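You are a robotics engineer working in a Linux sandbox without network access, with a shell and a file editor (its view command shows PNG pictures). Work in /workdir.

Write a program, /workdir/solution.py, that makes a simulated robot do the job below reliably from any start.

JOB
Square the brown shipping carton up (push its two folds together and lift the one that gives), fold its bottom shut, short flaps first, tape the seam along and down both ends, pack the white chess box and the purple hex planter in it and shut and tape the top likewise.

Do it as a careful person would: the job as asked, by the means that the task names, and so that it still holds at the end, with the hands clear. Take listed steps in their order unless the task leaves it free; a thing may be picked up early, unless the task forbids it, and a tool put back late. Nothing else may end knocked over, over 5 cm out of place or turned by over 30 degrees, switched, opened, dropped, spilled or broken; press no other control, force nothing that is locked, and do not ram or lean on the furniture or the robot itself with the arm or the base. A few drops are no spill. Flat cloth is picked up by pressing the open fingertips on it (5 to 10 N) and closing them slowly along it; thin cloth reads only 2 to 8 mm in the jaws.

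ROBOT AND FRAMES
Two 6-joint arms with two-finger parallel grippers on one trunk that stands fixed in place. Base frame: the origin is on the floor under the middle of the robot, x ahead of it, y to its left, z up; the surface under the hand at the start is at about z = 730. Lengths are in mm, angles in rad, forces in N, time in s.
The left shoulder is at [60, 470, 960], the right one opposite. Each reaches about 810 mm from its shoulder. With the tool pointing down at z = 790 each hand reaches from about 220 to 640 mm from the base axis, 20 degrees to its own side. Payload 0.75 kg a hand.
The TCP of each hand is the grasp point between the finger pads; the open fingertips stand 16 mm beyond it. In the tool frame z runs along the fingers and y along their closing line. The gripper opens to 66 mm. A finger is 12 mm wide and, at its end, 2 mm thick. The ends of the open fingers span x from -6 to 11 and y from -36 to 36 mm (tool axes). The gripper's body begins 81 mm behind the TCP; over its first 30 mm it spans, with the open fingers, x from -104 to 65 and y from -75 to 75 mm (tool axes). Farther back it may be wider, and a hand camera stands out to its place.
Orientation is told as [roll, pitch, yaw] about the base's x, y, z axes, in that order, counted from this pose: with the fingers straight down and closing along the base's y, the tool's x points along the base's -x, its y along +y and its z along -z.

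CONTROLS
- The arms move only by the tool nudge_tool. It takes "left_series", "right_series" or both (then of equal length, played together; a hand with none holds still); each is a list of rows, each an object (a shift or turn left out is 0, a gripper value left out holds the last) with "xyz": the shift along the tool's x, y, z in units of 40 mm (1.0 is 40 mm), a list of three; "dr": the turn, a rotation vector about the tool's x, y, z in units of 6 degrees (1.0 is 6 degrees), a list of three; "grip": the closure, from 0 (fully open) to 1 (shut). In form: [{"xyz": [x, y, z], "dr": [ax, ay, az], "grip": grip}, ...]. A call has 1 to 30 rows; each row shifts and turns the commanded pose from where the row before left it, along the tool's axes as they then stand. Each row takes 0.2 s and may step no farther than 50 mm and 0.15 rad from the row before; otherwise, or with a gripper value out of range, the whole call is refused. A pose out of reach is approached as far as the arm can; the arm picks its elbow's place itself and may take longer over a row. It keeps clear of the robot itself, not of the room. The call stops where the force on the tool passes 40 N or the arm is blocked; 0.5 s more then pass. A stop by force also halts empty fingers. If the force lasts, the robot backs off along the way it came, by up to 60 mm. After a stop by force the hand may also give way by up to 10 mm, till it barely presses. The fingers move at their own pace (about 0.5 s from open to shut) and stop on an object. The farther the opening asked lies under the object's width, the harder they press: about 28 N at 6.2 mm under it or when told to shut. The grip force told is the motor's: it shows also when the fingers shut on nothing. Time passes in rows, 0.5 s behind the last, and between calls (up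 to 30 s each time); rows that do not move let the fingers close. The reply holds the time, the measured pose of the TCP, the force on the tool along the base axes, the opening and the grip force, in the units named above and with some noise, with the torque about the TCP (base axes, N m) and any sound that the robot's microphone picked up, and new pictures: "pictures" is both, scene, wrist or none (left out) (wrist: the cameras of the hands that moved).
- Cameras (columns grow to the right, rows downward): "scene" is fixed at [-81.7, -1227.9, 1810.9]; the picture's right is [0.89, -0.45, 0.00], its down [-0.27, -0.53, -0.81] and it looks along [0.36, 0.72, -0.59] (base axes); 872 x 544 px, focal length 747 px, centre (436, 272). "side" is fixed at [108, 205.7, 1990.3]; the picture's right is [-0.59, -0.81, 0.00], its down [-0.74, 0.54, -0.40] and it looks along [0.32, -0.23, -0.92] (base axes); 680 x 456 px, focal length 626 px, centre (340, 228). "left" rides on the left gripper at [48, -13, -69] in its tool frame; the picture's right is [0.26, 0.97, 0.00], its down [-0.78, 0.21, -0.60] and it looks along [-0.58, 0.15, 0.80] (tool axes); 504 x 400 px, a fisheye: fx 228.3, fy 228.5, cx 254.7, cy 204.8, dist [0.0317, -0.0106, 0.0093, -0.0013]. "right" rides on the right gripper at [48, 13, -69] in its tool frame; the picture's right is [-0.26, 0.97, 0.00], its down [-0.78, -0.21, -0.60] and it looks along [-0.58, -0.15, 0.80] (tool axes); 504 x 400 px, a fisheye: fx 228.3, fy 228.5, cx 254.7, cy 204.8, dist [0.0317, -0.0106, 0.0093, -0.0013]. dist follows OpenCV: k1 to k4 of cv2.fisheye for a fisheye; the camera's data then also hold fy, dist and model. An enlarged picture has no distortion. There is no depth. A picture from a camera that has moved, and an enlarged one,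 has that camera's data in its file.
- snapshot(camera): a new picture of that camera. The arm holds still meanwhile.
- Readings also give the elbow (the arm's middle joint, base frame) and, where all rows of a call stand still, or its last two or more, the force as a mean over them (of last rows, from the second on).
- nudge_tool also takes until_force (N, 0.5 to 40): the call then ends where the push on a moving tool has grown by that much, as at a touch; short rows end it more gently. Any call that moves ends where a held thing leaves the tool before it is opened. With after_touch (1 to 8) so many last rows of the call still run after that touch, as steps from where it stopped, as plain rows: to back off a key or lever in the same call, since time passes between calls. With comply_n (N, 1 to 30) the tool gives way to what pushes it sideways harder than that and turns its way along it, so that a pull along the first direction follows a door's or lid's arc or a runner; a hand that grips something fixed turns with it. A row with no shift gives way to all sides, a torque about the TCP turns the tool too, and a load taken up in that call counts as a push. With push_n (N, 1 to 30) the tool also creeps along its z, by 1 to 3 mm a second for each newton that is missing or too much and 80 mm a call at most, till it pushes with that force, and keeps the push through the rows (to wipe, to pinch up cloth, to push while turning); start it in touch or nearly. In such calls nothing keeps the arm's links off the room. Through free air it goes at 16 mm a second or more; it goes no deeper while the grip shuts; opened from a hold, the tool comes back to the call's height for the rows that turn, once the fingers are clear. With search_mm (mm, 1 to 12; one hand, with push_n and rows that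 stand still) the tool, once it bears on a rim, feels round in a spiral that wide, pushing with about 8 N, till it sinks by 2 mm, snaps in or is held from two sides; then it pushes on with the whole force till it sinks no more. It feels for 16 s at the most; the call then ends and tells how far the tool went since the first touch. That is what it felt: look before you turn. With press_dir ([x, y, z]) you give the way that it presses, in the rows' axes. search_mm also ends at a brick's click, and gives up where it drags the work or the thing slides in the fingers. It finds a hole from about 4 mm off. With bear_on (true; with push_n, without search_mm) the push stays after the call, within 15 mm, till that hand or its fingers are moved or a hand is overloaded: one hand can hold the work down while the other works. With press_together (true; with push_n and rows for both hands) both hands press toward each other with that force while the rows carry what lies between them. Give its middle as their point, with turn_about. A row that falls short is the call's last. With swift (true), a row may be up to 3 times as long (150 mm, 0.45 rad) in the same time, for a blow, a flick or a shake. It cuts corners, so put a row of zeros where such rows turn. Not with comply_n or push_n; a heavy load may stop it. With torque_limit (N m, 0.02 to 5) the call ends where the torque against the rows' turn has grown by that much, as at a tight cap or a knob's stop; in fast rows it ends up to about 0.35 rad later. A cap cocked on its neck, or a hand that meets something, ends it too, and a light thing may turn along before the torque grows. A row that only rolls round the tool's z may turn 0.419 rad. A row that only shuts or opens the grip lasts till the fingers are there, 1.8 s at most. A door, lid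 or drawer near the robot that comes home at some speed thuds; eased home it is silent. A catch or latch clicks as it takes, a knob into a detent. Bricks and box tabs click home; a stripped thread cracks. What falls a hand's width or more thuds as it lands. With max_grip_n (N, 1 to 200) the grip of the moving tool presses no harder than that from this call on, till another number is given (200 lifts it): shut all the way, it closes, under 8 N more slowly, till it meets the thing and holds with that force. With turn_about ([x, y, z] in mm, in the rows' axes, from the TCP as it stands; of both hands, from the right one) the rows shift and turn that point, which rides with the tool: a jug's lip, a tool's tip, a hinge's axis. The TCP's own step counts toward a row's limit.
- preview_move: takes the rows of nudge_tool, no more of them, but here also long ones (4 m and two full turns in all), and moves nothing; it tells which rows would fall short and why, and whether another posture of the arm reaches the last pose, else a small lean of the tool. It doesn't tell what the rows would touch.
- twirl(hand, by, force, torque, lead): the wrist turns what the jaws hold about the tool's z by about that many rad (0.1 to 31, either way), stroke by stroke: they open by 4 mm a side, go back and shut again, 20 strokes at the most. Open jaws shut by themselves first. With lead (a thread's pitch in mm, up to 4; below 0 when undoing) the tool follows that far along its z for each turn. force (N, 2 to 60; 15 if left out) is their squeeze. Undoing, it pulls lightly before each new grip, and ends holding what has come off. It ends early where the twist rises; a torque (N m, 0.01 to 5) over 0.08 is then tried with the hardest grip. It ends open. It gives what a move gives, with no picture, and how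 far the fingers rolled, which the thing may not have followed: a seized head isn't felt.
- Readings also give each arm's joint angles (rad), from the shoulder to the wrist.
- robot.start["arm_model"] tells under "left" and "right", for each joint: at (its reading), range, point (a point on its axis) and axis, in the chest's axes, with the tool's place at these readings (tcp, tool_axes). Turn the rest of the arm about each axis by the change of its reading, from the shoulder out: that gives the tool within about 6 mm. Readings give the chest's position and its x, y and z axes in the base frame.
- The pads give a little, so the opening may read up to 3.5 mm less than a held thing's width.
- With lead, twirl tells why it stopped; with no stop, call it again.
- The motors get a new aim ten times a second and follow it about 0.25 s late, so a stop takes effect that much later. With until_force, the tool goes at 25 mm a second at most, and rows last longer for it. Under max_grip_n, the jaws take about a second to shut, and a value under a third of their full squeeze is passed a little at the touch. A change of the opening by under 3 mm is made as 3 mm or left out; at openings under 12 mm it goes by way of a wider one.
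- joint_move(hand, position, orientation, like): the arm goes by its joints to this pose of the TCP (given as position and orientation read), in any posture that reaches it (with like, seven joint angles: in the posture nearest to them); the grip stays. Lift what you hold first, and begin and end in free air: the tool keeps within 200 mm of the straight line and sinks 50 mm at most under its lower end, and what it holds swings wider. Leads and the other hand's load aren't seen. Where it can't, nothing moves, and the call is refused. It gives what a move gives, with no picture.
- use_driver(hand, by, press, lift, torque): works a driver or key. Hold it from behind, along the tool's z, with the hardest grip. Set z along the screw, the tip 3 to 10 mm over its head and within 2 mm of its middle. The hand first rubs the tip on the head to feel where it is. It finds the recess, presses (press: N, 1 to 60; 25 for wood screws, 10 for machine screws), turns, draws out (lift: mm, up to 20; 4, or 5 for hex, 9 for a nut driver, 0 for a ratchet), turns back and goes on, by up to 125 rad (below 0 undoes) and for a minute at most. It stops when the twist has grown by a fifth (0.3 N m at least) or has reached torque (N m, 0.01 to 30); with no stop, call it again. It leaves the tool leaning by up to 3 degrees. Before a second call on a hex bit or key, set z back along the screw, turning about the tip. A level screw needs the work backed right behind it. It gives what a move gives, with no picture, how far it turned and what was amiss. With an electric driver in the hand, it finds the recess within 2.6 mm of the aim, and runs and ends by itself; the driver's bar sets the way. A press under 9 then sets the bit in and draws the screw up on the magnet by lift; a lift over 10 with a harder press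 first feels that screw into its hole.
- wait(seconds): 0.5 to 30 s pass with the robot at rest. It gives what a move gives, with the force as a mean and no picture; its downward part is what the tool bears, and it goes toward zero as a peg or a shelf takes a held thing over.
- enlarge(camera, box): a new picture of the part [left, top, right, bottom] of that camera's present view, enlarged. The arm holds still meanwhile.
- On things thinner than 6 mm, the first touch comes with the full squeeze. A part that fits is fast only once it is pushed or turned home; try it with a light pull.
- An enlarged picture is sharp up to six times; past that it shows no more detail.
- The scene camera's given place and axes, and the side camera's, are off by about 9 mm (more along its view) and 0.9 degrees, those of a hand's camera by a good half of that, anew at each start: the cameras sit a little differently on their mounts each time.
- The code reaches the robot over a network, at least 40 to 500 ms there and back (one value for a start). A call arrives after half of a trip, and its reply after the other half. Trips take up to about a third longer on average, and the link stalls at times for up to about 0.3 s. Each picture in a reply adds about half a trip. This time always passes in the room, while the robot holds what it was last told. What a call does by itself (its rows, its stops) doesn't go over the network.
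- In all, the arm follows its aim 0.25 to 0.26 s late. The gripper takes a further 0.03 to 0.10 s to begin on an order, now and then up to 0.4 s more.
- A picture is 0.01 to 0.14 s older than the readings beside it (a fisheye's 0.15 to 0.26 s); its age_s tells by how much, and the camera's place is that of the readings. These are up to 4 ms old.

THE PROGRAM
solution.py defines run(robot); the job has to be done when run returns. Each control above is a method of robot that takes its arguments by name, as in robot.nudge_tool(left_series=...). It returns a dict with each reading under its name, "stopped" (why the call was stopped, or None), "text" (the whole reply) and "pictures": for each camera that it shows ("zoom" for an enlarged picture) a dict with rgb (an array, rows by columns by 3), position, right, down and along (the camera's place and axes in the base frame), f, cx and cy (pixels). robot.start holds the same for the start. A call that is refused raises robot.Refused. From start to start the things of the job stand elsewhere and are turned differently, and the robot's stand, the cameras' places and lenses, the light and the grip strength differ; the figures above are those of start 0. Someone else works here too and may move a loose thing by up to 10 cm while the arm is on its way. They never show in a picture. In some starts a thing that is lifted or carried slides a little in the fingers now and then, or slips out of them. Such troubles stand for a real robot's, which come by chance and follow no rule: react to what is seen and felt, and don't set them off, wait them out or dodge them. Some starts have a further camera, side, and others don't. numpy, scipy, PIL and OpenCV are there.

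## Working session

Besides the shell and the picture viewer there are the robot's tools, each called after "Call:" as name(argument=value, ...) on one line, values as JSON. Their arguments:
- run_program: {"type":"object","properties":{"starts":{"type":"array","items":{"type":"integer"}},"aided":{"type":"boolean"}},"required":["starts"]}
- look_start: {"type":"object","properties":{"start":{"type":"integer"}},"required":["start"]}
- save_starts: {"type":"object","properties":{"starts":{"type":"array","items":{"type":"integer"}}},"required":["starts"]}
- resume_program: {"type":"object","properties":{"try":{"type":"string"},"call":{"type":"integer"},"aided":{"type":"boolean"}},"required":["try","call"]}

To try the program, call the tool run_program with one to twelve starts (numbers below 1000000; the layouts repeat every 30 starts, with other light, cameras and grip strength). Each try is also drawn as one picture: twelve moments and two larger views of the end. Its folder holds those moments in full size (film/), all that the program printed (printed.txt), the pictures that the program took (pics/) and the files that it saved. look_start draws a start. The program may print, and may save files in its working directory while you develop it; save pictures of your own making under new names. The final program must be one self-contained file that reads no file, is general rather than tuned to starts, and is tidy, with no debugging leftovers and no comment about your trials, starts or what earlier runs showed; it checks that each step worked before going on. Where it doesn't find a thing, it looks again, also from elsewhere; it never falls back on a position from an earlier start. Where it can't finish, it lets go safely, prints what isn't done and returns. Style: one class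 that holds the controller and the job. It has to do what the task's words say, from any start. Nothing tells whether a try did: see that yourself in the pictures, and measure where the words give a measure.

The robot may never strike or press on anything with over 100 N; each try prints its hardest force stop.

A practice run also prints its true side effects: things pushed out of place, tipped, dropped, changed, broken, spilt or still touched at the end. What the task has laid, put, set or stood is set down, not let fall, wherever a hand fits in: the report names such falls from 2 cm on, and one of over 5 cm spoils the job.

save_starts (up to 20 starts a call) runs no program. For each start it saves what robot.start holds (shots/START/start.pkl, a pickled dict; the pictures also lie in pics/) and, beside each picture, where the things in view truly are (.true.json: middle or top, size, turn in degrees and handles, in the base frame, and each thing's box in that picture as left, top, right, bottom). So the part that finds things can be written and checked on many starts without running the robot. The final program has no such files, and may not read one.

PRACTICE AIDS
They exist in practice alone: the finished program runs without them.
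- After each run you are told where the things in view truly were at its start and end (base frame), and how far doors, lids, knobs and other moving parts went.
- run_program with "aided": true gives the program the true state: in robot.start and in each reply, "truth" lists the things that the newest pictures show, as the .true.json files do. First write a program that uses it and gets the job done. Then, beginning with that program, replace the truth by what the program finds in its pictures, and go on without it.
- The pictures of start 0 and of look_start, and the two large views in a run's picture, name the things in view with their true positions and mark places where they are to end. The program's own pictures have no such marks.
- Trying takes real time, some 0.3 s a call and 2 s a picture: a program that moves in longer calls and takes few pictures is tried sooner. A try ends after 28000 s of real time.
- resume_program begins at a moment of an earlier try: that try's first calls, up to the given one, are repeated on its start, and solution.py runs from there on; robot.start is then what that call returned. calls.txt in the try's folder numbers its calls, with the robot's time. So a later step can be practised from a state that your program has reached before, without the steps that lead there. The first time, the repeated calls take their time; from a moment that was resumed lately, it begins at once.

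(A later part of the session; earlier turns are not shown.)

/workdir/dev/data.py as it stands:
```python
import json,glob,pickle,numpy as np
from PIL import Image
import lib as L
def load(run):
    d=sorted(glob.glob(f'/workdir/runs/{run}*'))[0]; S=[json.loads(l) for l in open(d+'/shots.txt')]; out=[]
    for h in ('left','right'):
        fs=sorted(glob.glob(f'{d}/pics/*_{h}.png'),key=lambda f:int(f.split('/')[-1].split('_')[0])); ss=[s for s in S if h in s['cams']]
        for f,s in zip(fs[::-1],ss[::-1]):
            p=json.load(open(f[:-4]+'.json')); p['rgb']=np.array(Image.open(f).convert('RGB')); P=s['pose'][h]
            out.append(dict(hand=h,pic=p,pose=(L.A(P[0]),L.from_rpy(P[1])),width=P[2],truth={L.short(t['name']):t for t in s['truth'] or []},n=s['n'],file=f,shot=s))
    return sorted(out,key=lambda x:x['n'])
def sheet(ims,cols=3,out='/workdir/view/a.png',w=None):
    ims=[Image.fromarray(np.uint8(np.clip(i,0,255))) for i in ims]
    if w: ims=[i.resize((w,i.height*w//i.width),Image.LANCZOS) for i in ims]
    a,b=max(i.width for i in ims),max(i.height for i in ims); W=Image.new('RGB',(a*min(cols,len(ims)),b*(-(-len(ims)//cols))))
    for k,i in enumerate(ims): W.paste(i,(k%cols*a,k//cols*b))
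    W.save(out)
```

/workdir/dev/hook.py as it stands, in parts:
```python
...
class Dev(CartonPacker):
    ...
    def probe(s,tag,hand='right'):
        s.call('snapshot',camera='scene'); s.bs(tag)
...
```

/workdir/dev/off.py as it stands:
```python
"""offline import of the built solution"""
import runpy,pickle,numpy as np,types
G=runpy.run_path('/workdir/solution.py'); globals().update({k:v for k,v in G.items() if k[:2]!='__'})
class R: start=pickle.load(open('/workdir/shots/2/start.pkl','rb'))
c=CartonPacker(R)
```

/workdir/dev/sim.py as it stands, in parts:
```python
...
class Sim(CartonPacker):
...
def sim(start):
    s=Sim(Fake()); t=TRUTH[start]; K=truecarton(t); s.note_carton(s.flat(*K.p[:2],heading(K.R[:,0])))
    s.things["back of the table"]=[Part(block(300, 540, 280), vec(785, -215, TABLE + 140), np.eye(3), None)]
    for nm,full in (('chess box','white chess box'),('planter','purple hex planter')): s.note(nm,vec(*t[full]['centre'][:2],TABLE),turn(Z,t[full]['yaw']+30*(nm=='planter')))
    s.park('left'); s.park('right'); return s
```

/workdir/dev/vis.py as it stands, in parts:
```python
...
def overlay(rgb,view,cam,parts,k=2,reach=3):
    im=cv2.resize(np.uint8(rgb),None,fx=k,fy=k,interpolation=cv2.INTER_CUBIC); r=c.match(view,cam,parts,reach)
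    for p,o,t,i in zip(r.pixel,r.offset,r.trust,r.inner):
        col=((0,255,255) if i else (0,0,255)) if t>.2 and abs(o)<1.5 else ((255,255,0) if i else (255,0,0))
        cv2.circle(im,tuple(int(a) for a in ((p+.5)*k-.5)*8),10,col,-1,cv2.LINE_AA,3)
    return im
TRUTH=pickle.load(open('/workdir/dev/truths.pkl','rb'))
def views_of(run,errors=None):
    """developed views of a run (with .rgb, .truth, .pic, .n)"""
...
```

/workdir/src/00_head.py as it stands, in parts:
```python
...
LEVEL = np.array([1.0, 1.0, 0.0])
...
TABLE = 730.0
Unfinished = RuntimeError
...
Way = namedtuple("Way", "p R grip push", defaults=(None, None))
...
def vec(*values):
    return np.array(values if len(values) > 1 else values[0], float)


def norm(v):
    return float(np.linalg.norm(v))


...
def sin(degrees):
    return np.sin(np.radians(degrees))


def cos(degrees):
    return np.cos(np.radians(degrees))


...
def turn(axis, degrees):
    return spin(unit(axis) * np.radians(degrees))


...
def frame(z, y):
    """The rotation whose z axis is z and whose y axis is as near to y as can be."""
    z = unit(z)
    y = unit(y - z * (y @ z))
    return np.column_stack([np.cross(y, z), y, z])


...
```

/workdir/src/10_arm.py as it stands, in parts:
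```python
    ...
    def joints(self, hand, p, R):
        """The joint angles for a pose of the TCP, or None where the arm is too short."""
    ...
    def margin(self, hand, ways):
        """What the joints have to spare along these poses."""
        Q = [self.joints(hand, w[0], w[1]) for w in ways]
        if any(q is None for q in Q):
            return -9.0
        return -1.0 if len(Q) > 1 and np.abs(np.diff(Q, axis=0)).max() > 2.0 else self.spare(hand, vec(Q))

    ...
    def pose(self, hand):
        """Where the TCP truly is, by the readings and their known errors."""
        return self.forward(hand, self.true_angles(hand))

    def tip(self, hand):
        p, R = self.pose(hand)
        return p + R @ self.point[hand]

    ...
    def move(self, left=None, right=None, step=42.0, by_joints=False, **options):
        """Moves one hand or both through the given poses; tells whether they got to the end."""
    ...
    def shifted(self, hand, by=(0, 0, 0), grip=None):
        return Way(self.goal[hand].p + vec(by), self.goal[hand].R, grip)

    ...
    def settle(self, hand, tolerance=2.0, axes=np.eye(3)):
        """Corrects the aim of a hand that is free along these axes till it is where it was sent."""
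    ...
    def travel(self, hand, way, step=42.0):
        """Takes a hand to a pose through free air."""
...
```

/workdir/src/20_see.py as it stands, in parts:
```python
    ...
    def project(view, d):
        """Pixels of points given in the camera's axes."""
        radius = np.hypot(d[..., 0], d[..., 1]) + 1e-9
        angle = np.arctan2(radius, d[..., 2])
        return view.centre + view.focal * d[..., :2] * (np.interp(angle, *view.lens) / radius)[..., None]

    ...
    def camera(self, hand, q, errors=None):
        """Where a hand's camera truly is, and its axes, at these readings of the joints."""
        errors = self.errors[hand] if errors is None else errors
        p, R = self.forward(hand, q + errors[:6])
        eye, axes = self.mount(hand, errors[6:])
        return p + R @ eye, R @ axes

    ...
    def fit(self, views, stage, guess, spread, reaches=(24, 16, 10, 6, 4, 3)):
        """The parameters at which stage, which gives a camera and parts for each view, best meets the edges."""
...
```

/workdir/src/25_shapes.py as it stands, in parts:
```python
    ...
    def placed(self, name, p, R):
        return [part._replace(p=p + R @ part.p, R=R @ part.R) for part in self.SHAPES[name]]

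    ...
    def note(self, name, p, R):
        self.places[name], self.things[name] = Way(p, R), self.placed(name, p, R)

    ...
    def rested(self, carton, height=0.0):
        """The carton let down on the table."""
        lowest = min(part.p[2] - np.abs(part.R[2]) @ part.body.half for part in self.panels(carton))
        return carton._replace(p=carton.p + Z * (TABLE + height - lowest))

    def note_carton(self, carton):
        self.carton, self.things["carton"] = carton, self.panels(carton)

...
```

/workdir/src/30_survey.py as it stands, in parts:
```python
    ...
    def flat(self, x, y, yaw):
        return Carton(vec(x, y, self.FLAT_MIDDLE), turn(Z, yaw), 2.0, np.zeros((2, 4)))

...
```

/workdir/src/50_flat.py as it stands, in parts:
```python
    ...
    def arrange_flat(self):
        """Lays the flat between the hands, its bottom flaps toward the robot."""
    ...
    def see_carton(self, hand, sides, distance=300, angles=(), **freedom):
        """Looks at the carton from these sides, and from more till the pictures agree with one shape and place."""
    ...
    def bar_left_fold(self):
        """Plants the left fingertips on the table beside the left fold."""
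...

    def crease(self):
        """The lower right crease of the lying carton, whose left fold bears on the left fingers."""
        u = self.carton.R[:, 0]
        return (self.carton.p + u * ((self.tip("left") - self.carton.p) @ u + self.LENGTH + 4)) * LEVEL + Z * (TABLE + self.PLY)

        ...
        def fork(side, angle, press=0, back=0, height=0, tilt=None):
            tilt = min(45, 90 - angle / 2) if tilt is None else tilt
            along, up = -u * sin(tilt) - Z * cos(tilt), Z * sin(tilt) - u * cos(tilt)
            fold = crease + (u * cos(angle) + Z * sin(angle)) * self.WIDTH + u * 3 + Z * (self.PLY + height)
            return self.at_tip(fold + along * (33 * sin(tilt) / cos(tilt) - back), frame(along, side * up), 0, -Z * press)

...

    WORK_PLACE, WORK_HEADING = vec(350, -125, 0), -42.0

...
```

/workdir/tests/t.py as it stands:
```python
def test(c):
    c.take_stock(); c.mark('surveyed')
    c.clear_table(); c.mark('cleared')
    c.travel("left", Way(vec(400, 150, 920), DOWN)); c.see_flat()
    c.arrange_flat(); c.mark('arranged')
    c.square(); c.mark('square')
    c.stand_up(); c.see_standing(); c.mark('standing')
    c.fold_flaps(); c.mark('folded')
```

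```bash
cd /workdir
python3 - <<'E'
s=open('src/50_flat.py').read()
a=s.index("    def crease("); b=s.index("    WORK_PLACE")
new='''    def fork(self, crease, angle, tilt, push, out=0, up=0, inner=False):
        """The open right hand at the right fold, with the walls at an angle; its outer fingertip is on the fold."""
        u = self.carton.R[:, 0]
        R = frame(-u * sin(tilt) - Z * cos(tilt), -u)
        fold = crease + (u * cos(angle) + Z * sin(angle)) * self.WIDTH
        return Way(fold + u * out + Z * up - R @ vec(2.5, 33 if inner else -33, 16), R, 0, push)

    def lift_right_fold(self):
        """Pushes the two folds together and lifts the right one till the walls part; gives the crease below it."""
        u, start = self.carton.R[:, 0], self.carton.angle
        crease = (self.carton.p + u * (self.LENGTH - self.WIDTH * cos(start)) / 2) * LEVEL + Z * (TABLE + self.PLY)
        up, lifted = -2.2 if start < 10 else -8, max(32, start + 15)

        def span():
            p, R = self.pose("right")
            return p + R @ vec(2.5, -33, 16) - self.tip("left")

        self.travel("right", self.fork(crease, start, 22, None, 22, 30))
        for force in (8, 8, 10, 10, 12, 12) if start < 10 else (2,):
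            self.move(right=self.fork(crease, start, 22, None, 22, up), step=10)
            self.settle("right", 0.8)
            self.move(right=[self.fork(crease, start, 22, push, out, up) for push, out in ((None, 4), (-u * force, -6))], step=6)
            self.probe(f"pushed {up:.1f} z{span()[2]+self.tip('left')[2]-TABLE:.1f}")
            before = norm(span())
            crease = crease + u * ((self.tip("left") - crease) @ u + self.LENGTH + 3)
            self.move(right=[self.fork(crease, start + (lifted - start) * share, 22, -u * force * (1 - share ** 2 / 2), 0, up)
                             for share in (0.25, 0.5, 0.75, 1)], step=5)
            shortened = before - norm(span())
            self.probe(f"lifted {shortened:.1f}")
            if start >= 10 or 6 < shortened < 22:
                return crease + u * ((self.tip("left") - crease) @ u + self.LENGTH + 3), lifted
            if shortened < 14:
                self.move(right=[self.fork(crease, angle, 22, None, out) for angle, out in ((16, 7), (4, 4), (3, 22))], step=12)
            else:
                self.move(right=self.fork(crease, start, 22, None, 22, 30))
            up = max(up + (1.8 if shortened < 14 else -2.2), -6)
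        raise Unfinished("the flat carton doesn't open")

    def overfold(self, crease, start, furthest):
        """Leads the right fold round till the walls stand square, and presses them on so far that they spring back to it."""
        u = self.carton.R[:, 0]
        self.move(right=[self.fork(crease, angle, min(22, 43 - angle * 0.35), -u * 1.5, 0, -4)
                         for angle in np.linspace(start, 88, 6)[1:]], step=8)
        self.probe("88")
        self.move(right=self.fork(crease, 88, 2, -Z * 6, -65, self.PLY, inner=True), step=4)
        self.probe("pressed")
        self.move(left=[self.shifted("left", by) for by in (Z * 12, Z * 50 - u * 60, Z * 130 - u * 170)], step=25)
        self.probe("left off")
        shares = np.linspace(0, 1, 8)[1:]
        self.move(right=[self.fork(crease, 88 + (furthest - 88) * share, 2 + 16 * share ** 2, -Z * max(0, 6 - 9 * share),
                                   15 * share - 65, self.PLY, inner=True) for share in shares], step=10)
        self.probe("over")
        self.move(right=[self.fork(crease, furthest - 12 * k, 18 - 3 * k, None, -50, self.PLY + 2.5 * k * k, inner=True)
                         for k in range(1, 5)], step=14)
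        self.note_carton(self.rested(self.carton._replace(p=crease - u * self.LENGTH / 2, angle=88.0)))

    def square(self):
        furthest = 142
        for _ in range(4):
            self.bar_left_fold()
            self.overfold(*self.lift_right_fold(), furthest)
            self.see_carton("right", [vec(-1, -0.2, 0.8), vec(-0.2, -0.6, 1)], angles=(88, 60, 33, 2), angle=15)
            if self.carton.angle > 83:
                return
            if self.carton.angle > 70:
                furthest += 89 - self.carton.angle
            if self.carton.angle < 10:
                self.arrange_flat()
        raise Unfinished("the carton doesn't stay square")

'''
open('src/50_flat.py','w').write(s[:a]+new+s[b:])
E
cat > /tmp/k.py <<'E'
exec(open('/workdir/dev/vis.py').read()); exec(open('/workdir/dev/sim.py').read())
Sim.probe=Sim.mark=lambda *a:0
s=sim(2)
s.note('chess box',vec(290,195,730),turn(Z,90)); s.note('planter',vec(510,195,730),np.eye(3))
for y in (-195,-165,-135,-105):
    s.note_carton(s.flat(412,y,-90)); t=s.robot.t; s.bar_left_fold(); cr=vec(412,y-35,733.8)
    W=[s.fork(cr,2,22,None,22,30),s.fork(cr,88,12,None),s.fork(cr,88,2,None,-65,4,True),s.fork(cr,115,6,None,-57,4,True),s.fork(cr,142,18,None,-50,4,True)]
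    print(y,[round(s.margin('right',[w]),2) for w in W],s.joints('right',*W[0][:2]),s.joints('right',*W[-1][:2]))
E
tools/build; python3 /tmp/k.py
```

```text
1224 solution.py
-195 [np.float64(0.58), np.float64(0.85), np.float64(0.84), np.float64(0.74), np.float64(0.65)] [ 0.08  0.38  2.08  0.59  0.73 -0.38] [0.71 0.57 1.57 0.33 0.82 0.51]
-165 [np.float64(0.56), np.float64(0.86), np.float64(0.79), np.float64(0.68), np.float64(0.59)] [ 0.16  0.39  2.07  0.6   0.71 -0.31] [0.75 0.63 1.46 0.3  0.86 0.58]
-135 [np.float64(0.54), np.float64(0.8), np.float64(0.73), np.float64(0.61), np.float64(0.53)] [ 0.24  0.41  2.04  0.61  0.69 -0.23] [0.8  0.69 1.34 0.28 0.9  0.65]
-105 [np.float64(0.53), np.float64(0.74), np.float64(0.66), np.float64(0.53), np.float64(0.45)] [ 0.32  0.42  2.01  0.6   0.68 -0.15] [0.84 0.77 1.2  0.26 0.96 0.71]
```

```bash
cd /workdir; tools/build tests/t.py
```

```text
1301 solution.py
```

Call:
run_program(starts=[2,15,9], aided=true)

```text
start 2: the program ran to its end; ended at 365 s after 193 calls; force stops 1, the hardest at 40 N; side effects: none; picture: runs/072_start2/film.png
truly, at the start (base frame, mm): brown shipping carton middle [385.0, -88.0, 732.0], turned -100.0 degrees; white chess box middle [536.0, 98.0, 749.0], turned -46.0 degrees; brown shipping carton inside top [341.0, -80.0, 803.0], turned -100.0 degrees; purple hex planter middle [477.0, 228.0, 751.0], turned -63.0 degrees; brown shipping carton back wall middle [361.0, -225.0, 741.0], turned to 178.0 degrees (shut 90.0, open 0.0); brown shipping carton back bottom flap middle [276.0, -211.0, 741.0], turned to 0.0 degrees (shut 90.0, open 0.0); brown shipping carton back top flap middle [447.0, -240.0, 741.0], turned to 0.0 degrees (shut 90.0, open 0.0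); brown shipping carton right bottom flap middle [274.0, -246.0, 734.0], turned to -0.0 degrees (shut 90.0, open 0.0); brown shipping carton left wall middle [391.0, -53.0, 738.0], turned to 2.0 degrees (shut 90.0, open 0.0); brown shipping carton front bottom flap middle [300.0, -73.0, 732.0], turned to 0.0 degrees (shut 90.0, open 0.0); brown shipping carton front top flap middle [470.0, -102.0, 732.0], turned to 0.0 degrees (shut 90.0, open 0.0); brown shipping carton left bottom flap middle [310.0, -39.0, 738.0], turned to 0.0 degrees (shut 90.0, open 0.0); brown shipping carton left top flap middle [472.0, -67.0, 738.0], turned to 0.0 degrees (shut 90.0, open 0.0); carton leaflet middle [779.0, -173.0, 863.0], turned -94.0 degrees
truly, at the end (base frame, mm): brown shipping carton middle [399.0, -16.0, 836.0], turned 167.0 degrees; white chess box middle [517.0, 218.0, 749.0], turned -92.0 degrees; brown shipping carton inside top [321.0, -43.0, 820.0], turned 167.0 degrees; purple hex planter middle [294.0, 188.0, 751.0], turned -56.0 degrees; brown shipping carton right wall middle [306.0, 6.0, 940.0], turned to 76.9 degrees (shut 90.0, open 0.0); brown shipping carton right top flap middle [326.0, 86.0, 940.0], turned to 0.1 degrees (shut 90.0, open 0.0); brown shipping carton right bottom flap middle [287.0, -74.0, 940.0], turned to 0.0 degrees (shut 90.0, open 0.0); brown shipping carton back wall middle [260.0, 17.0, 835.0], turned to 103.1 degrees (shut 90.0, open 0.0); brown shipping carton front top flap middle [419.0, 68.0, 836.0], turned to 0.7 degrees (shut 90.0, open 0.0); brown shipping carton back top flap middle [280.0, 101.0, 835.0], turned to 0.0 degrees (shut 90.0, open 0.0); brown shipping carton back bottom flap middle [239.0, -67.0, 835.0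], turned to -0.1 degrees (shut 90.0, open 0.0); brown shipping carton left top flap middle [372.0, 75.0, 733.0], turned to 1.2 degrees (shut 90.0, open 0.0); brown shipping carton front bottom flap middle [378.0, -100.0, 836.0], turned to 1.4 degrees (shut 90.0, open 0.0); brown shipping carton left wall middle [352.0, -5.0, 732.0], turned to 76.9 degrees (shut 90.0, open 0.0); brown shipping carton left bottom flap middle [333.0, -85.0, 732.0], turned to 0.6 degrees (shut 90.0, open 0.0)
truly, parts that move: brown shipping carton back wall turns from 90 (shut) to 0 (open) degrees: 178 at the start, 45 to 178 on the way, 103.1 at the end; brown shipping carton back bottom flap turns from 90 (shut) to 0 (open) degrees: 0 at the start, -0.1 to 0 on the way, -0.1 at the end; brown shipping carton back top flap turns from 90 (shut) to 0 (open) degrees: 0 at the start, 0 to 0 on the way, 0 at the end; brown shipping carton right bottom flap turns from 90 (shut) to 0 (open) degrees: -0 at the start, -0 to -0 on the way, 0 at the end; brown shipping carton left wall turns from 90 (shut) to 0 (open) degrees: 2 at the start, 2 to 135 on the way, 76.9 at the end; brown shipping carton front bottom flap turns from 90 (shut) to 0 (open) degrees: 0 at the start, 0 to 1.4 on the way, 1.4 at the end; brown shipping carton front top flap turns from 90 (shut) to 0 (open) degrees: 0 at the start, 0 to 0.7 on the way, 0.7 at the end; brown shipping carton left bottom flap turns from 90 (shut) to 0 (open) degrees: 0 at the start, 0 to 1.3 on the way, 0.6 at the end

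start 15: the program ran to its end; ended at 185 s after 99 calls; force stops 0; side effects: none; picture: runs/072_start15/film.png
truly, at the start (base frame, mm): white chess box middle [287.0, 148.0, 749.0], turned 63.0 degrees; brown shipping carton inside top [403.0, -73.0, 803.0], turned -94.0 degrees; purple hex planter middle [470.0, 86.0, 751.0], turned 25.0 degrees; brown shipping carton back bottom flap middle [353.0, -210.0, 741.0], turned to 0.0 degrees (shut 90.0, open 0.0); brown shipping carton back wall middle [439.0, -216.0, 741.0], turned to 178.0 degrees (shut 90.0, open 0.0); brown shipping carton front bottom flap middle [362.0, -70.0, 732.0], turned to 0.0 degrees (shut 90.0, open 0.0); brown shipping carton back top flap middle [525.0, -221.0, 741.0], turned to 0.0 degrees (shut 90.0, open 0.0); brown shipping carton left bottom flap middle [368.0, -36.0, 738.0], turned to 0.0 degrees (shut 90.0, open 0.0); brown shipping carton left wall middle [450.0, -41.0, 738.0], turned to 2.0 degrees (shut 90.0, open 0.0); brown shipping carton front top flap middle [534.0, -82.0, 732.0], turned to 0.0 degrees (shut 90.0, open 0.0); brown shipping carton left top flap middle [532.0, -46.0, 738.0], turned to 0.0 degrees (shut 90.0, open 0.0)
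truly, at the end (base frame, mm): brown shipping carton middle [448.0, -76.0, 732.0], turned -94.0 degrees; white chess box middle [287.0, 148.0, 749.0], turned 63.0 degrees; brown shipping carton inside top [403.0, -73.0, 803.0], turned -94.0 degrees; purple hex planter middle [470.0, 86.0, 751.0], turned 25.0 degrees; brown shipping carton left wall middle [450.0, -41.0, 738.0], turned to 2.0 degrees (shut 90.0, open 0.0); brown shipping carton left bottom flap middle [368.0, -36.0, 738.0], turned to 0.0 degrees (shut 90.0, open 0.0); brown shipping carton left top flap middle [532.0, -46.0, 738.0], turned to 0.0 degrees (shut 90.0, open 0.0); brown shipping carton front bottom flap middle [362.0, -70.0, 732.0], turned to 0.0 degrees (shut 90.0, open 0.0); brown shipping carton front top flap middle [534.0, -82.0, 732.0], turned to 0.0 degrees (shut 90.0, open 0.0); brown shipping carton back wall middle [439.0, -216.0, 741.0], turned to 178.0 degrees (shut 90.0, open 0.0); brown shipping carton back bottom flap middle [353.0, -210.0, 741.0], turned to 0.0 degrees (shut 90.0, open 0.0); brown shipping carton back top flap middle [525.0, -221.0, 741.0], turned to 0.0 degrees (shut 90.0, open 0.0); carton leaflet middle [822.0, -146.0, 863.0], turned -90.0 degrees
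truly, parts that move: brown shipping carton back bottom flap turns from 90 (shut) to 0 (open) degrees: 0 at the start, 0 to 0 on the way, 0 at the end; brown shipping carton back wall turns from 90 (shut) to 0 (open) degrees: 178 at the start, 178 to 178 on the way, 178 at the end; brown shipping carton front bottom flap turns from 90 (shut) to 0 (open) degrees: 0 at the start, 0 to 0 on the way, 0 at the end; brown shipping carton back top flap turns from 90 (shut) to 0 (open) degrees: 0 at the start, 0 to 0 on the way, 0 at the end; brown shipping carton left bottom flap turns from 90 (shut) to 0 (open) degrees: 0 at the start, 0 to 0 on the way, 0 at the end; brown shipping carton left wall turns from 90 (shut) to 0 (open) degrees: 2 at the start, 2 to 2 on the way, 2 at the end; brown shipping carton front top flap turns from 90 (shut) to 0 (open) degrees: 0 at the start, 0 to 0 on the way, 0 at the end; brown shipping carton left top flap turns from 90 (shut) to 0 (open) degrees: 0 at the start, 0 to 0 on the way, 0 at the end

start 9: the program ran to its end; ended at 370 s after 219 calls; force stops 0; side effects: none; picture: runs/072_start9/film.png
truly, at the start (base frame, mm): white chess box middle [553.0, 51.0, 749.0], turned 75.0 degrees; brown shipping carton inside top [460.0, -178.0, 803.0], turned -81.0 degrees; purple hex planter middle [483.0, 166.0, 751.0], turned -90.0 degrees; brown shipping carton back bottom flap middle [441.0, -322.0, 741.0], turned to 0.0 degrees (shut 90.0, open 0.0); brown shipping carton right bottom flap middle [450.0, -357.0, 734.0], turned to -0.0 degrees (shut 90.0, open 0.0); brown shipping carton back wall middle [526.0, -309.0, 741.0], turned to 178.0 degrees (shut 90.0, open 0.0); brown shipping carton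 front bottom flap middle [418.0, -184.0, 732.0], turned to 0.0 degrees (shut 90.0, open 0.0); brown shipping carton left bottom flap middle [417.0, -149.0, 738.0], turned to 0.0 degrees (shut 90.0, open 0.0); brown shipping carton right wall middle [531.0, -344.0, 734.0], turned to 2.0 degrees (shut 90.0, open 0.0); brown shipping carton left wall middle [498.0, -136.0, 738.0], turned to 2.0 degrees (shut 90.0, open 0.0); brown shipping carton back top flap middle [611.0, -295.0, 741.0], turned to 0.0 degrees (shut 90.0, open 0.0); brown shipping carton right top flap middle [613.0, -330.0, 734.0], turned to -0.0 degrees (shut 90.0, open 0.0); brown shipping carton front top flap middle [589.0, -157.0, 732.0], turned to 0.0 degrees (shut 90.0, open 0.0); brown shipping carton left top flap middle [579.0, -123.0, 738.0], turned to 0.0 degrees (shut 90.0, open 0.0); blue tape gun middle [637.0, -548.0, 759.0], turned -17.0 degrees
truly, at the end (base frame, mm): brown shipping carton middle [286.0, -196.0, 851.0], turned -42.0 degrees; white chess box middle [512.0, 193.0, 749.0], turned 91.0 degrees; brown shipping carton inside top [334.0, -143.0, 896.0], turned -42.0 degrees; purple hex planter middle [287.0, 193.0, 751.0], turned -82.0 degrees; brown shipping carton back bottom flap middle [379.0, -103.0, 936.0], turned to 19.2 degrees (shut 90.0, open 0.0); brown shipping carton front bottom flap middle [301.0, -180.0, 930.0], turned to 39.5 degrees (shut 90.0, open 0.0); brown shipping carton right bottom flap middle [390.0, -193.0, 898.0], turned to 90.7 degrees (shut 90.0, open 0.0); brown shipping carton left bottom flap middle [283.0, -99.0, 897.0], turned to 92.2 degrees (shut 90.0, open 0.0); brown shipping carton back wall middle [387.0, -95.0, 851.0], turned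 to 92.7 degrees (shut 90.0, open 0.0); brown shipping carton right wall middle [415.0, -218.0, 851.0], turned to 87.3 degrees (shut 90.0, open 0.0); brown shipping carton left wall middle [258.0, -73.0, 851.0], turned to 87.3 degrees (shut 90.0, open 0.0); brown shipping carton back top flap middle [388.0, -94.0, 765.0], turned to -1.0 degrees (shut 90.0, open 0.0); brown shipping carton left top flap middle [258.0, -73.0, 769.0], turned to 0.0 degrees (shut 90.0, open 0.0); brown shipping carton right top flap middle [415.0, -218.0, 769.0], turned to -0.0 degrees (shut 90.0, open 0.0); brown shipping carton front top flap middle [286.0, -196.0, 765.0], turned to 1.7 degrees (shut 90.0, open 0.0)
truly, parts that move: brown shipping carton back bottom flap turns from 90 (shut) to 0 (open) degrees: 0 at the start, -2.2 to 42.8 on the way, 19.2 at the end; brown shipping carton right bottom flap turns from 90 (shut) to 0 (open) degrees: -0 at the start, -0 to 172 on the way, 90.7 at the end; brown shipping carton back wall turns from 90 (shut) to 0 (open) degrees: 178 at the start, 45 to 178 on the way, 92.7 at the end; brown shipping carton front bottom flap turns from 90 (shut) to 0 (open) degrees: 0 at the start, -0.9 to 80.8 on the way, 39.5 at the end; brown shipping carton left bottom flap turns from 90 (shut) to 0 (open) degrees: 0 at the start, 0 to 172 on the way, 92.2 at the end; brown shipping carton right wall turns from 90 (shut) to 0 (open) degrees: 2 at the start, 2 to 135 on the way, 87.3 at the end; brown shipping carton left wall turns from 90 (shut) to 0 (open) degrees: 2 at the start, 2 to 135 on the way, 87.3 at the end; brown shipping carton back top flap turns from 90 (shut) to 0 (open) degrees: 0 at the start, -1.9 to 7.9 on the way, -1 at the end
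```

```bash
cd /workdir; tools/l arranged
```

```text
# 072_start2
    STOP t=152.2 stopped in row 4 (right hand): the force on the tool passed its limit at 40 N (the readings are from after the
[95 182.5] ==== arranged (real 110)
[104 197.6] pushed -2.2 z11.9 w2 c(416,-149,737) |l p(412,43,745) lag(-1,-6,-1) w0 |r p(422,-291,770) lag(-7,-11,-7) w66
[106 202.5] lifted 12.6 w33 c(416,-136,772) |l p(415,46,744) lag(-4,-8,0) w0 |r p(420,-267,840) lag(-6,-7,-7) w66
[108 207.7] 88 w89 c(415,-81,805) |l p(414,45,743) lag(-3,-8,1) w0 |r p(416,-151,899) lag(-4,-3,-7) w66
[110 209.4] pressed w85 c(416,-86,804) |l p(414,45,743) lag(-3,-8,1) w0 |r p(418,-156,893) lag(-5,4,0) w66
[112 212.9] left off w37 c(413,-134,776) |l p(404,205,882) lag(3,4,-9) w0 |r p(419,-153,893) lag(-6,2,-1) w66
[114 217.0] over w30 c(414,-127,768) |l p(403,205,882) lag(4,3,-9) w0 |r p(416,-54,836) lag(-5,0,-7) w66
  carton 0.18/61 at(417,-77,799) az-86 w70  err(3,42,32) 3.0 true w29
  carton 0.43/187 at(418,-99,789) az-88 w53  err(4,20,21) 0.8 true w29
  carton 0.19/88 at(417,-108,805) az-83 w86  err(3,11,37) 6.0 true w29
  carton 0.98/396 at(413,-118,767) az-89 w29  err(-1,1,-1) 0.5 true w29
  carton 0.99/373 at(413,-118,767) az-89 w29  err(-1,1,-1) 0.6 true w29
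  carton 0.99/373 at(413,-118,767) az-89 w28  err(-1,1,-1) 0.6 true w29
  carton 0.99/390 at(413,-118,767) az-89 w29  err(-1,1,-1) 0.5 true w29
[135 258.9] pushed -8.0 z68.6 w32 c(413,-116,771) |l p(399,67,746) lag(5,2,-2) w0 |r p(423,-247,826) lag(-5,-7,-7) w66
[137 261.7] lifted 12.0 w44 c(413,-107,785) |l p(399,67,745) lag(5,1,-1) w0 |r p(422,-227,853) lag(-4,-6,-4) w66
[139 266.2] 88 w86 c(413,-58,810) |l p(400,68,745) lag(4,1,-1) w0 |r p(421,-131,899) lag(-5,-1,-7) w66
[141 267.9] pressed w85 c(414,-63,804) |l p(400,69,743) lag(4,0,0) w0 |r p(422,-133,893) lag(-6,4,-1) w66
[143 271.4] left off w39 T[-0 ? 1 0] c(415,-60,777) |l p(397,236,881) lag(3,3,-8) w0 |r p(421,-132,893) lag(-6,3,-1) w66
[145 275.6] over w30 T[-0 ? 1 0] c(416,-51,769) |l p(395,237,881) lag(5,2,-8) w0 |r p(421,-31,837) lag(-8,0,-8) w66
  carton 0.21/73 at(426,-59,802) az-90 w79  err(10,-16,34) -0.2 true w30 T[-0 0 1 0]
  carton 0.97/418 at(414,-43,768) az-89 w29  err(-2,1,0) 0.6 true w30 T[-0 ? 1 0]
  carton 0.27/119 at(434,-89,803) az-89 w101  err(19,-45,35) 0.0 true w30 T[-0 ? 1 0]
  carton 0.96/416 at(414,-43,768) az-89 w29  err(-2,1,0) 0.6 true w30 T[-0 ? 1 0]
  carton 0.96/416 at(414,-43,768) az-89 w29  err(-2,1,0) 0.6 true w30 T[-0 ? 1 0]
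  carton 0.96/415 at(414,-43,768) az-89 w29  err(-2,1,0) 0.6 true w30 T[-0 ? 1 0]
  carton 0.97/425 at(414,-43,768) az-89 w29  err(-2,1,0) 0.6 true w30 T[-0 ? 1 0]
[166 313.8] pushed -8.0 z66.5 w32 T[-0 ? 1 0] c(415,-41,770) |l p(402,142,743) lag(5,1,0) w0 |r p(418,-170,824) lag(1,-8,-3) w66
[168 316.7] lifted 8.7 w43 T[0 ? 1 0] c(416,-32,783) |l p(402,142,743) lag(5,1,0) w0 |r p(418,-154,851) lag(1,-2,-1) w66
[170 321.2] 88 w87 T[0 0 1 0] c(416,17,807) |l p(403,144,743) lag(4,0,0) w0 |r p(417,-56,897) lag(0,-1,-5) w66
[172 322.9] pressed w86 T[1 ? 1 0] c(416,14,803) |l p(403,144,742) lag(4,0,1) w0 |r p(418,-57,893) lag(-1,3,-1) w65
[174 326.3] left off w85 T[1 ? 1 0] c(417,11,803) |l p(401,311,881) lag(3,3,-8) w0 |r p(419,-57,893) lag(-2,3,-1) w66
[176 330.6] over w135 T[2 0 1 0] c(425,65,783) |l p(400,311,880) lag(4,3,-7) w0 |r p(425,45,862) lag(-10,-3,-34) w66
  carton 0.18/55 at(399,-3,802) az-102 w102  err(70,-12,-33) 90.9 true w77 B[1 0 1 -0] T[1 0 1 0] tilt13
  carton 0.14/61 at(404,18,793) az-103 w122  err(75,9,-43) 90.9 true w77 B[1 0 1 -0] T[1 0 1 0] tilt13
  carton 0.06/23 at(308,28,801) az-81 w107  err(-21,19,-35) 112.1 true w77 B[1 0 1 -0] T[1 0 1 0] tilt13
  carton 0.22/67 at(286,8,790) az-103 w54  err(-43,-1,-45) 90.9 true w77 B[1 0 1 -0] T[1 0 1 0] tilt13
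  carton 0.34/126 at(314,69,734) az-103 w-0  err(-15,60,-101) 90.3 true w77 B[1 0 1 -0] T[1 0 1 0] tilt13
  carton 0.37/123 at(314,68,737) az-103 w-2  err(-15,59,-99) 90.3 true w77 B[1 0 1 -0] T[1 0 1 0] tilt13
  carton 0.36/122 at(314,68,737) az-103 w-2  err(-15,59,-99) 90.1 true w77 B[1 0 1 -0] T[1 0 1 0] tilt13
  carton 0.41/201 at(314,68,736) az-103 w-2  err(-16,59,-99) 90.6 true w77 B[1 0 1 -0] T[1 0 1 0] tilt13
  carton 0.23/115 at(291,38,793) az-96 w122  err(-39,29,-42) 97.9 true w77 B[1 0 1 -0] T[1 0 1 0] tilt13
  carton 0.40/212 at(314,68,736) az-103 w-2  err(-16,60,-100) 90.6 true w77 B[1 0 1 -0] T[1 0 1 0] tilt13
  carton 0.41/212 at(314,68,736) az-103 w-2  err(-16,59,-100) 90.6 true w77 B[1 0 1 -0] T[1 0 1 0] tilt13
  carton 0.42/208 at(314,68,736) az-103 w-2  err(-16,59,-100) 90.6 true w77 B[1 0 1 -0] T[1 0 1 0] tilt13
  carton 0.41/211 at(314,68,736) az-103 w-2  err(-16,59,-100) 90.5 true w77 B[1 0 1 -0] T[1 0 1 0] tilt13
  carton 0.32/211 at(314,68,737) az-103 w-2  err(-16,59,-99) 90.6 true w77 B[1 0 1 -0] T[1 0 1 0] tilt13
  carton 0.14/105 at(368,65,800) az-103 w70  err(38,56,-36) 90.6 true w77 B[1 0 1 -0] T[1 0 1 0] tilt13
  carton 0.14/102 at(368,67,799) az-103 w69  err(39,58,-36) 90.6 true w77 B[1 0 1 -0] T[1 0 1 0] tilt13
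  carton 0.15/107 at(364,48,764) az-103 w25  err(34,40,-72) 90.6 true w77 B[1 0 1 -0] T[1 0 1 0] tilt13
  carton 0.08/54 at(364,64,735) az-82 w1  err(35,56,-101) 111.4 true w77 B[1 0 1 -0] T[1 0 1 0] tilt13
  carton 0.33/212 at(314,68,736) az-103 w-2  err(-16,59,-100) 90.5 true w77 B[1 0 1 -0] T[1 0 1 0] tilt13
Traceback (most recent call last):
  File "solution.py", line 1291, in run
    try: test(s)
  File "solution.py", line 1299, in test
    c.square(); c.mark('square')
  File "solution.py", line 1112, in square
    self.see_carton("right", [vec(-1, -0.2, 0.8), vec(-0.2, -0.6, 1)], angles=(88, 60, 33, 2), angle=15)
  File "solution.py", line 1038, in see_carton
    raise Unfinished("the carton isn't as expected")
RuntimeError: the carton isn't as expected

[192 364.4] end (real 241)
# 072_start9
[93 163.7] ==== arranged (real 107)
[103 178.3] pushed -2.2 z9.9 w2 c(417,-141,736) |l p(434,46,743) lag(-12,-11,0) w0 |r p(425,-290,768) lag(-4,-15,-5) w66
[105 182.7] lifted 12.0 w33 c(421,-126,771) |l p(439,50,744) lag(-17,-14,0) w0 |r p(427,-265,837) lag(-6,-7,-4) w66
[107 187.7] 88 w89 c(422,-71,805) |l p(439,49,744) lag(-17,-14,0) w0 |r p(429,-148,898) lag(-8,-2,-6) w66
[109 189.0] pressed w87 c(422,-74,804) |l p(439,49,744) lag(-17,-14,0) w0 |r p(428,-149,893) lag(-7,2,-1) w66
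[111 192.1] left off w87 c(418,-73,804) |l p(421,205,872) lag(2,0,1) w0 |r p(427,-146,894) lag(-6,-1,-1) w66
[113 195.8] over w135 c(425,-19,783) |l p(419,206,872) lag(3,-1,1) w0 |r p(438,-46,861) lag(-18,-4,-33) w66
  carton 0.88/279 at(416,-86,803) az-90 w82  err(-1,0,0) 0.1 true w82
[130 221.4] pushed -8.0 z136.9 w86 c(410,-72,803) |l p(420,51,743) lag(0,-3,1) w0 |r p(412,-160,895) lag(6,-10,-3) w66
[132 224.1] lifted 27.3 w113 c(411,-94,798) |l p(421,52,743) lag(0,-3,1) w0 |r p(417,-127,893) lag(2,-1,-2) w66
[134 226.2] 88 w102 c(411,-108,802) |l p(420,51,743) lag(1,-3,1) w0 |r p(411,-134,899) lag(7,-14,-6) w66
[136 227.5] pressed w97 c(411,-113,803) |l p(420,51,743) lag(1,-3,1) w0 |r p(413,-139,894) lag(6,-6,-2) w66
[138 230.6] left off w97 c(411,-113,803) |l p(421,217,870) lag(0,2,3) w0 |r p(412,-140,894) lag(6,-5,-2) w66
[140 234.9] over w135 c(431,-37,783) |l p(421,218,870) lag(1,1,3) w0 |r p(434,-30,865) lag(-16,-9,-49) w65
  carton 0.19/82 at(417,-70,804) az-90 w86  err(-1,54,0) -0.1 true w89
  carton 0.90/378 at(416,-124,804) az-90 w90  err(-2,0,0) -0.0 true w89
  carton 0.90/378 at(416,-124,804) az-90 w90  err(-2,0,0) -0.0 true w89
  carton 0.90/378 at(416,-124,804) az-90 w90  err(-2,0,0) -0.0 true w89
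  carton 0.90/377 at(416,-124,804) az-90 w90  err(-2,0,0) -0.0 true w89
  carton 0.85/359 at(416,-117,804) az-90 w84  err(-2,7,0) 0.0 true w89
  carton 0.90/389 at(416,-124,804) az-90 w90  err(-2,0,0) -0.0 true w89
[150 250.6] ==== square (real 178)
[155 260.3] pinched w89 B[-0 0 0 -2] T[0 0 5 0] c(411,-126,809) |l p(420,219,872) lag(1,0,1) w0 |r p(372,-124,888) lag(-3,-1,-2) w4
[157 267.0] raised w88 B[-0 0 0 -1] T[0 0 1 0] c(347,-127,869) |l p(421,219,873) lag(1,0,1) w0 |r p(399,-72,921) lag(-1,0,6) w2
  carton 0.86/357 at(352,-122,852) az-42 w88  err(-1,0,1) 0.5 true w88 B[-0 0 0 -1] T[0 0 1 1]
[166 279.5] ==== standing (real 199)
[170 289.9] folded 0 w87 B[172 0 -1 -1] T[0 0 -0 2] c(356,-128,851) |l p(420,219,873) lag(2,0,0) w0 |r p(284,-52,898) lag(-4,-1,-5) w4
  carton 0.88/402 at(355,-125,852) az-41 w87 (89,1,-1,1) err(-2,0,0) 0.6 true w87 B[93 0 -1 -1] T[0 0 0 1]
[182 309.0] folded 1 w87 B[92 172 -1 -1] T[0 0 -0 2] c(347,-122,851) |l p(420,219,874) lag(1,0,0) w0 |r p(434,-185,897) lag(-1,-3,-5) w5
  carton 0.88/383 at(356,-127,852) az-42 w88 (90,89,-2,3) err(-1,0,1) 0.7 true w87 B[92 94 -1 -1] T[0 -0 0 1]
[190 319.2] ==== short (real 227)
[194 330.6] folded 2 w87 B[92 93 81 -1] T[0 -0 -3 8] c(364,-113,851) |l p(420,219,874) lag(1,0,0) w0 |r p(314,-146,936) lag(-1,-1,-6) w65
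  carton 0.94/361 at(373,-107,851) az-42 w87 (90,93,39,2) err(-2,-1,0) 0.4 true w87 B[92 93 40 -1] T[0 -0 -1 1]
[208 353.6] folded 3 w87 B[92 93 40 43] T[0 -0 3 -2] c(353,-128,851) |l p(420,219,874) lag(1,0,0) w0 |r p(409,-67,954) lag(-5,-4,-25) w65
  carton 0.18/144 at(383,-96,852) az-41 w95 (89,94,41,59) err(41,47,1) 1.3 true w87 B[92 91 40 19] T[0 -0 2 -1]
  carton 0.13/144 at(392,-82,852) az-42 w95 (89,94,55,70) err(51,61,1) 0.9 true w87 B[92 91 40 19] T[0 -0 2 -1]
  carton 0.91/644 at(340,-143,852) az-42 w87 (90,90,39,20) err(-2,0,1) 0.8 true w87 B[92 91 40 19] T[0 -0 2 -1]
  carton 0.91/658 at(339,-143,852) az-42 w87 (90,89,39,20) err(-2,0,1) 0.8 true w87 B[92 91 40 19] T[0 -0 2 -1]
[218 369.8] ==== folded (real 259)
[218 369.8] end (real 259)
# 072_start15
Traceback (most recent call last):
RuntimeError: the planter can't be grasped
```

```bash
cd /workdir
tools/lg 072_start15/ | head -30 | cut -c1-160; ls runs/072_start2/film; python3 - <<'E'
import json
for s in (2,):
    L=[l for l in open(f'/workdir/runs/072_start{s}/calls.txt')]
    print(''.join(l[:110]+'\n' for l in L[174:184]))
E
```

```text
# 072_start15
  locate chess True at(277,149) err(-10,1) -0
  locate plant True at(461,87) err(-9,1) 2
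  locate tape  True at(691,-465) err(-3,4) 1
offset [-7.17  1.8   0.  ]
[47 91.2] ==== surveyed (real 58)
  locate plant True at(460,87) err(-3,0) -10
  locate plant True at(463,89) err(0,1) 4
  locate plant True at(460,88) err(-3,0) -8
  locate plant True at(463,90) err(0,2) 4
  locate plant True at(461,88) err(-2,0) -10
  locate plant True at(463,89) err(0,1) 5
  locate plant False
  locate plant True at(462,89) err(0,2) 6
  locate plant False
  locate plant True at(461,88) err(-2,0) 1
  locate plant False
  locate plant True at(462,89) err(-1,1) 4
  locate plant False
  locate plant True at(462,87) err(-1,-1) -2
  locate plant True at(465,88) err(2,0) 8
  locate plant False
  locate plant True at(461,87) err(-1,-1) -2
an't be grasped

During handling of the above exception, another exception occurred:

Traceback (most recent call last):
  File "solution.py", line 1291, in run
    try: test(s)
00_0s.png
01_27s.png
02_64s.png
03_98s.png
04_126s.png
05_181s.png
06_208s.png
07_255s.png
08_268s.png
09_309s.png
10_331s.png
11_365s.png
175 326.6 s snapshot

176 330.6 s nudge_tool

177 330.9 s snapshot

178 334.2 s nudge_tool

179 337.1 s nudge_tool

180 338.4 s wait

181 338.6 s snapshot

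182 341.7 s nudge_tool

183 343.0 s wait

184 343.3 s snapshot
```

```bash
cd /workdir; cat tools/mont.py | head -20; ls runs/072_start2/pics | tail -12; ls runs/072_start9/pics | tail -12
```

```text
#!/usr/bin/env python3
"""mont.py RUN [pattern ...] [-c cols] [-w cellwidth]: montage of a run's pictures -> view/a.png"""
import sys, glob, os, re
from PIL import Image, ImageDraw
a=sys.argv[1:]; cols=3; w=480; out='view/a.png'; pats=[]; lo=-1; hi=1e9
while a:
    x=a.pop(0)
    if x=='-c': cols=int(a.pop(0))
    elif x=='-w': w=int(a.pop(0))
    elif x=='-o': out=a.pop(0)
    elif x=='-r': lo=int(a.pop(0)); hi=int(a.pop(0))
    else: pats.append(x)
run=pats.pop(0)
d=sorted(glob.glob('/workdir/runs/*'))[-1] if run=='L' else sorted(glob.glob(f'/workdir/runs/{run}*'))[0]
fs=[]
for p in pats or ['']:
    fs+=sorted(glob.glob(f'{d}/{p}') if '/' in p else glob.glob(f'{d}/pics/*{p}*.png'))
def num(f):
    m=re.match(r'\d+',os.path.basename(f)); return int(m.group()) if m else 0
fs=[f for f in fs if lo<=num(f)<=hi]
207_scene.json
207_scene.png
211_right.json
211_right.png
214_right.json
214_right.png
217_right.json
217_right.png
221_right.json
221_right.png
224_right.json
224_right.png
227_right.json
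227_right.png
230_right.json
230_right.png
238_scene.json
238_scene.png
242_right.json
242_right.png
245_right.json
245_right.png
248_right.json
248_right.png
```

```bash
cd /workdir; ls runs/072_start2/pics/*.png | tail -8; ls runs/072_start9/pics/*scene.png | tail -4; python3 - <<'E'
import glob
from PIL import Image
a=sorted(glob.glob('/workdir/runs/072_start2/pics/*.png'))[-6:-3]; b=sorted(glob.glob('/workdir/runs/072_start9/pics/*scene.png'))[-2:]
c=sorted(glob.glob('/workdir/runs/072_start15/pics/*left.png'))[-3:]
W=Image.new('RGB',(1600,660))
for i,f in enumerate(a+b+c):
    im=Image.open(f).convert('RGB')
    if 'scene' in f: im=im.crop((250,80,650,410))
    W.paste(im.resize((400,330)),(i%4*400,i//4*330))
W.save('/workdir/view/a.png')
E
```

```text
runs/072_start2/pics/203_scene.png
runs/072_start2/pics/205_scene.png
runs/072_start2/pics/207_scene.png
runs/072_start2/pics/211_right.png
runs/072_start2/pics/214_right.png
runs/072_start2/pics/217_right.png
runs/072_start2/pics/221_right.png
runs/072_start2/pics/224_right.png
runs/072_start9/pics/197_scene.png
runs/072_start9/pics/210_scene.png
runs/072_start9/pics/223_scene.png
runs/072_start9/pics/238_scene.png
```

View /workdir/view/a.png

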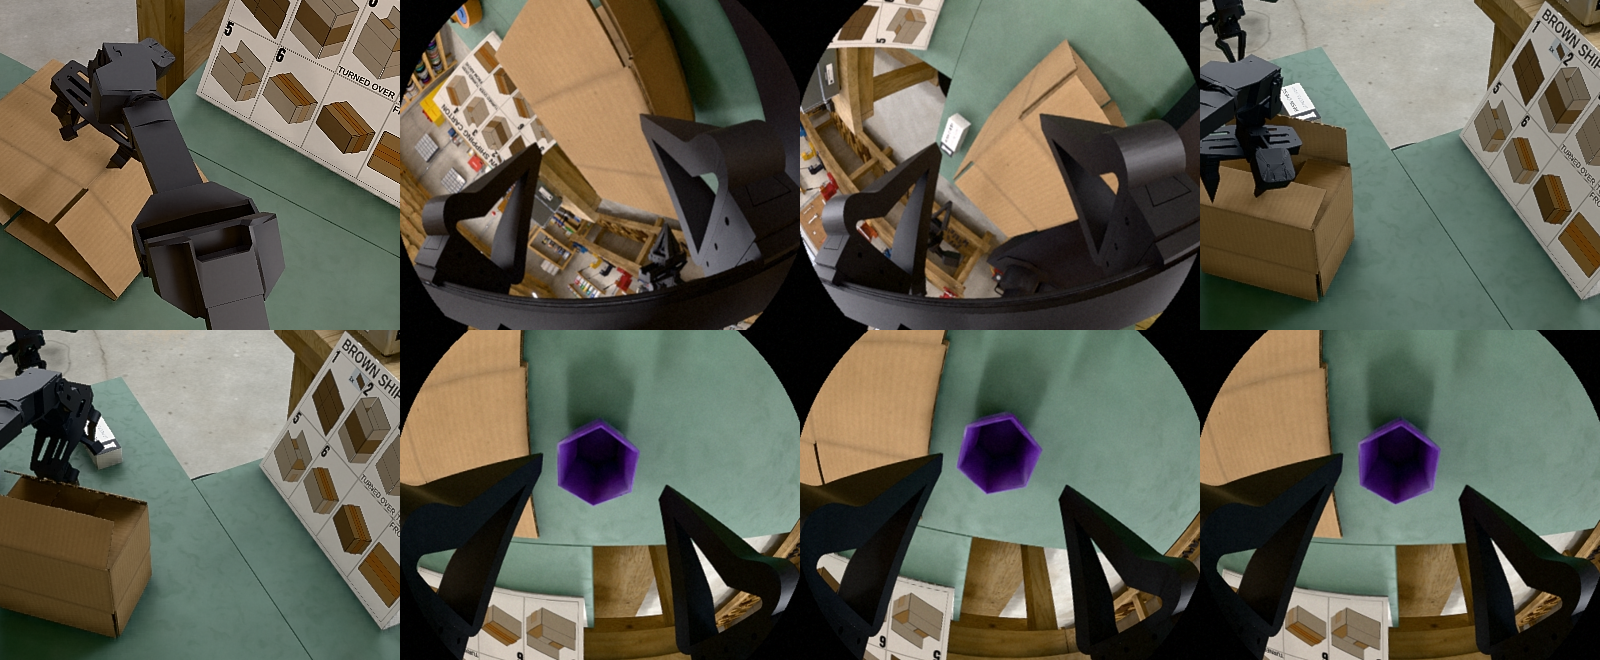

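```bash
cd /workdir; tools/build >/dev/null; cat > /tmp/k.py <<'E'
exec(open('/workdir/dev/vis.py').read())
print({tuple(TRUTH[s]['purple hex planter']['size']) for s in range(30)},{tuple(TRUTH[s]['white chess box']['size']) for s in range(30)})
V=views_of('072_start15'); print(len(V)); ims=[]
for v in V[14:16]+V[-1:]:
    c.errors={k:vec(x) for k,x in v.shot['errors'].items()}
    cam=c.camera(v.hand,v.q); t=TRUTH[15]['purple hex planter']
    def stage(x): return [(cam,c.placed('planter',vec(x[0],x[1],TABLE+x[3]),turn(Z,x[2])))]
    for zs in (.01,10):
      for y0 in (-20,0,20):
        f=c.fit([v],stage,vec(462,88,t['yaw']-30+y0,0),vec(12,12,12,zs),(12,8,5,3)); print(v.n,zs,f.x,round(f.share,2),f.count,cam[0])
    im=overlay(v.rgb,v,cam,stage(f.x*vec(1,1,1,0))[0][1],k=4); px=c.project(v,(vec(462,88,760)-cam[0])@cam[1])*4
    ims.append(im[int(px[1])-260:int(px[1])+260,int(px[0])-260:int(px[0])+260])
print(c.errors)
cv2.imwrite('/workdir/view/a.png',np.hstack(ims)[...,::-1])
E
python3 /tmp/k.py
```

```text
{(56.0, 48.0, 42.0)} {(120.0, 52.0, 38.0)}
31
50 0.01 [460.5   87.23 -17.13  -0.  ] 0.62 23 [414.53  74.98 878.98]
50 0.01 [460.05  87.27 -12.86   0.  ] 0.59 22 [414.53  74.98 878.98]
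50 0.01 [461.76  87.88  10.9    0.  ] 0.56 20 [414.53  74.98 878.98]
50 10 [460.01  87.08 -15.16   2.11] 0.73 27 [414.53  74.98 878.98]
50 10 [458.4   86.94  -4.44   5.68] 0.97 36 [414.53  74.98 878.98]
50 10 [460.04  88.16   8.68   2.4 ] 0.5 18 [414.53  74.98 878.98]
53 0.01 [461.93  86.62 -15.67   0.  ] 0.68 25 [410.95  87.01 874.83]
53 0.01 [462.67  88.79  -1.63  -0.  ] 0.56 20 [410.95  87.01 874.83]
53 0.01 [463.15  85.84  20.64   0.  ] 0.59 22 [410.95  87.01 874.83]
53 10 [459.67  87.05  -8.04   5.37] 0.72 26 [410.95  87.01 874.83]
53 10 [459.09  87.06  -4.5    5.79] 1.0 36 [410.95  87.01 874.83]
53 10 [462.33  85.85  14.09   1.63] 0.56 20 [410.95  87.01 874.83]
99 0.01 [460.07  86.14 -24.59   0.  ] 0.77 10 [398.49   7.99 983.02]
99 0.01 [461.72  88.65  -5.05   0.  ] 1.0 13 [398.49   7.99 983.02]
99 0.01 [460.74  89.78  11.3    0.  ] 0.6 9 [398.49   7.99 983.02]
99 10 [460.42  87.35 -21.91  -0.25] 0.77 10 [398.49   7.99 983.02]
99 10 [461.43  87.95  -4.92   1.58] 1.0 13 [398.49   7.99 983.02]
99 10 [460.7   89.68  11.23   0.25] 0.6 9 [398.49   7.99 983.02]
{'left': array([-0.01, -0.01,  0.01,  0.02,  0.06,  0.03, -0.02, -1.03,  4.52, -0.  ,  0.  , -0.  ]), 'right': array([-0.  , -0.01,  0.01,  0.01,  0.02,  0.03,  4.73,  1.08, -9.53, -0.  , -0.01,  0.01])}
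```

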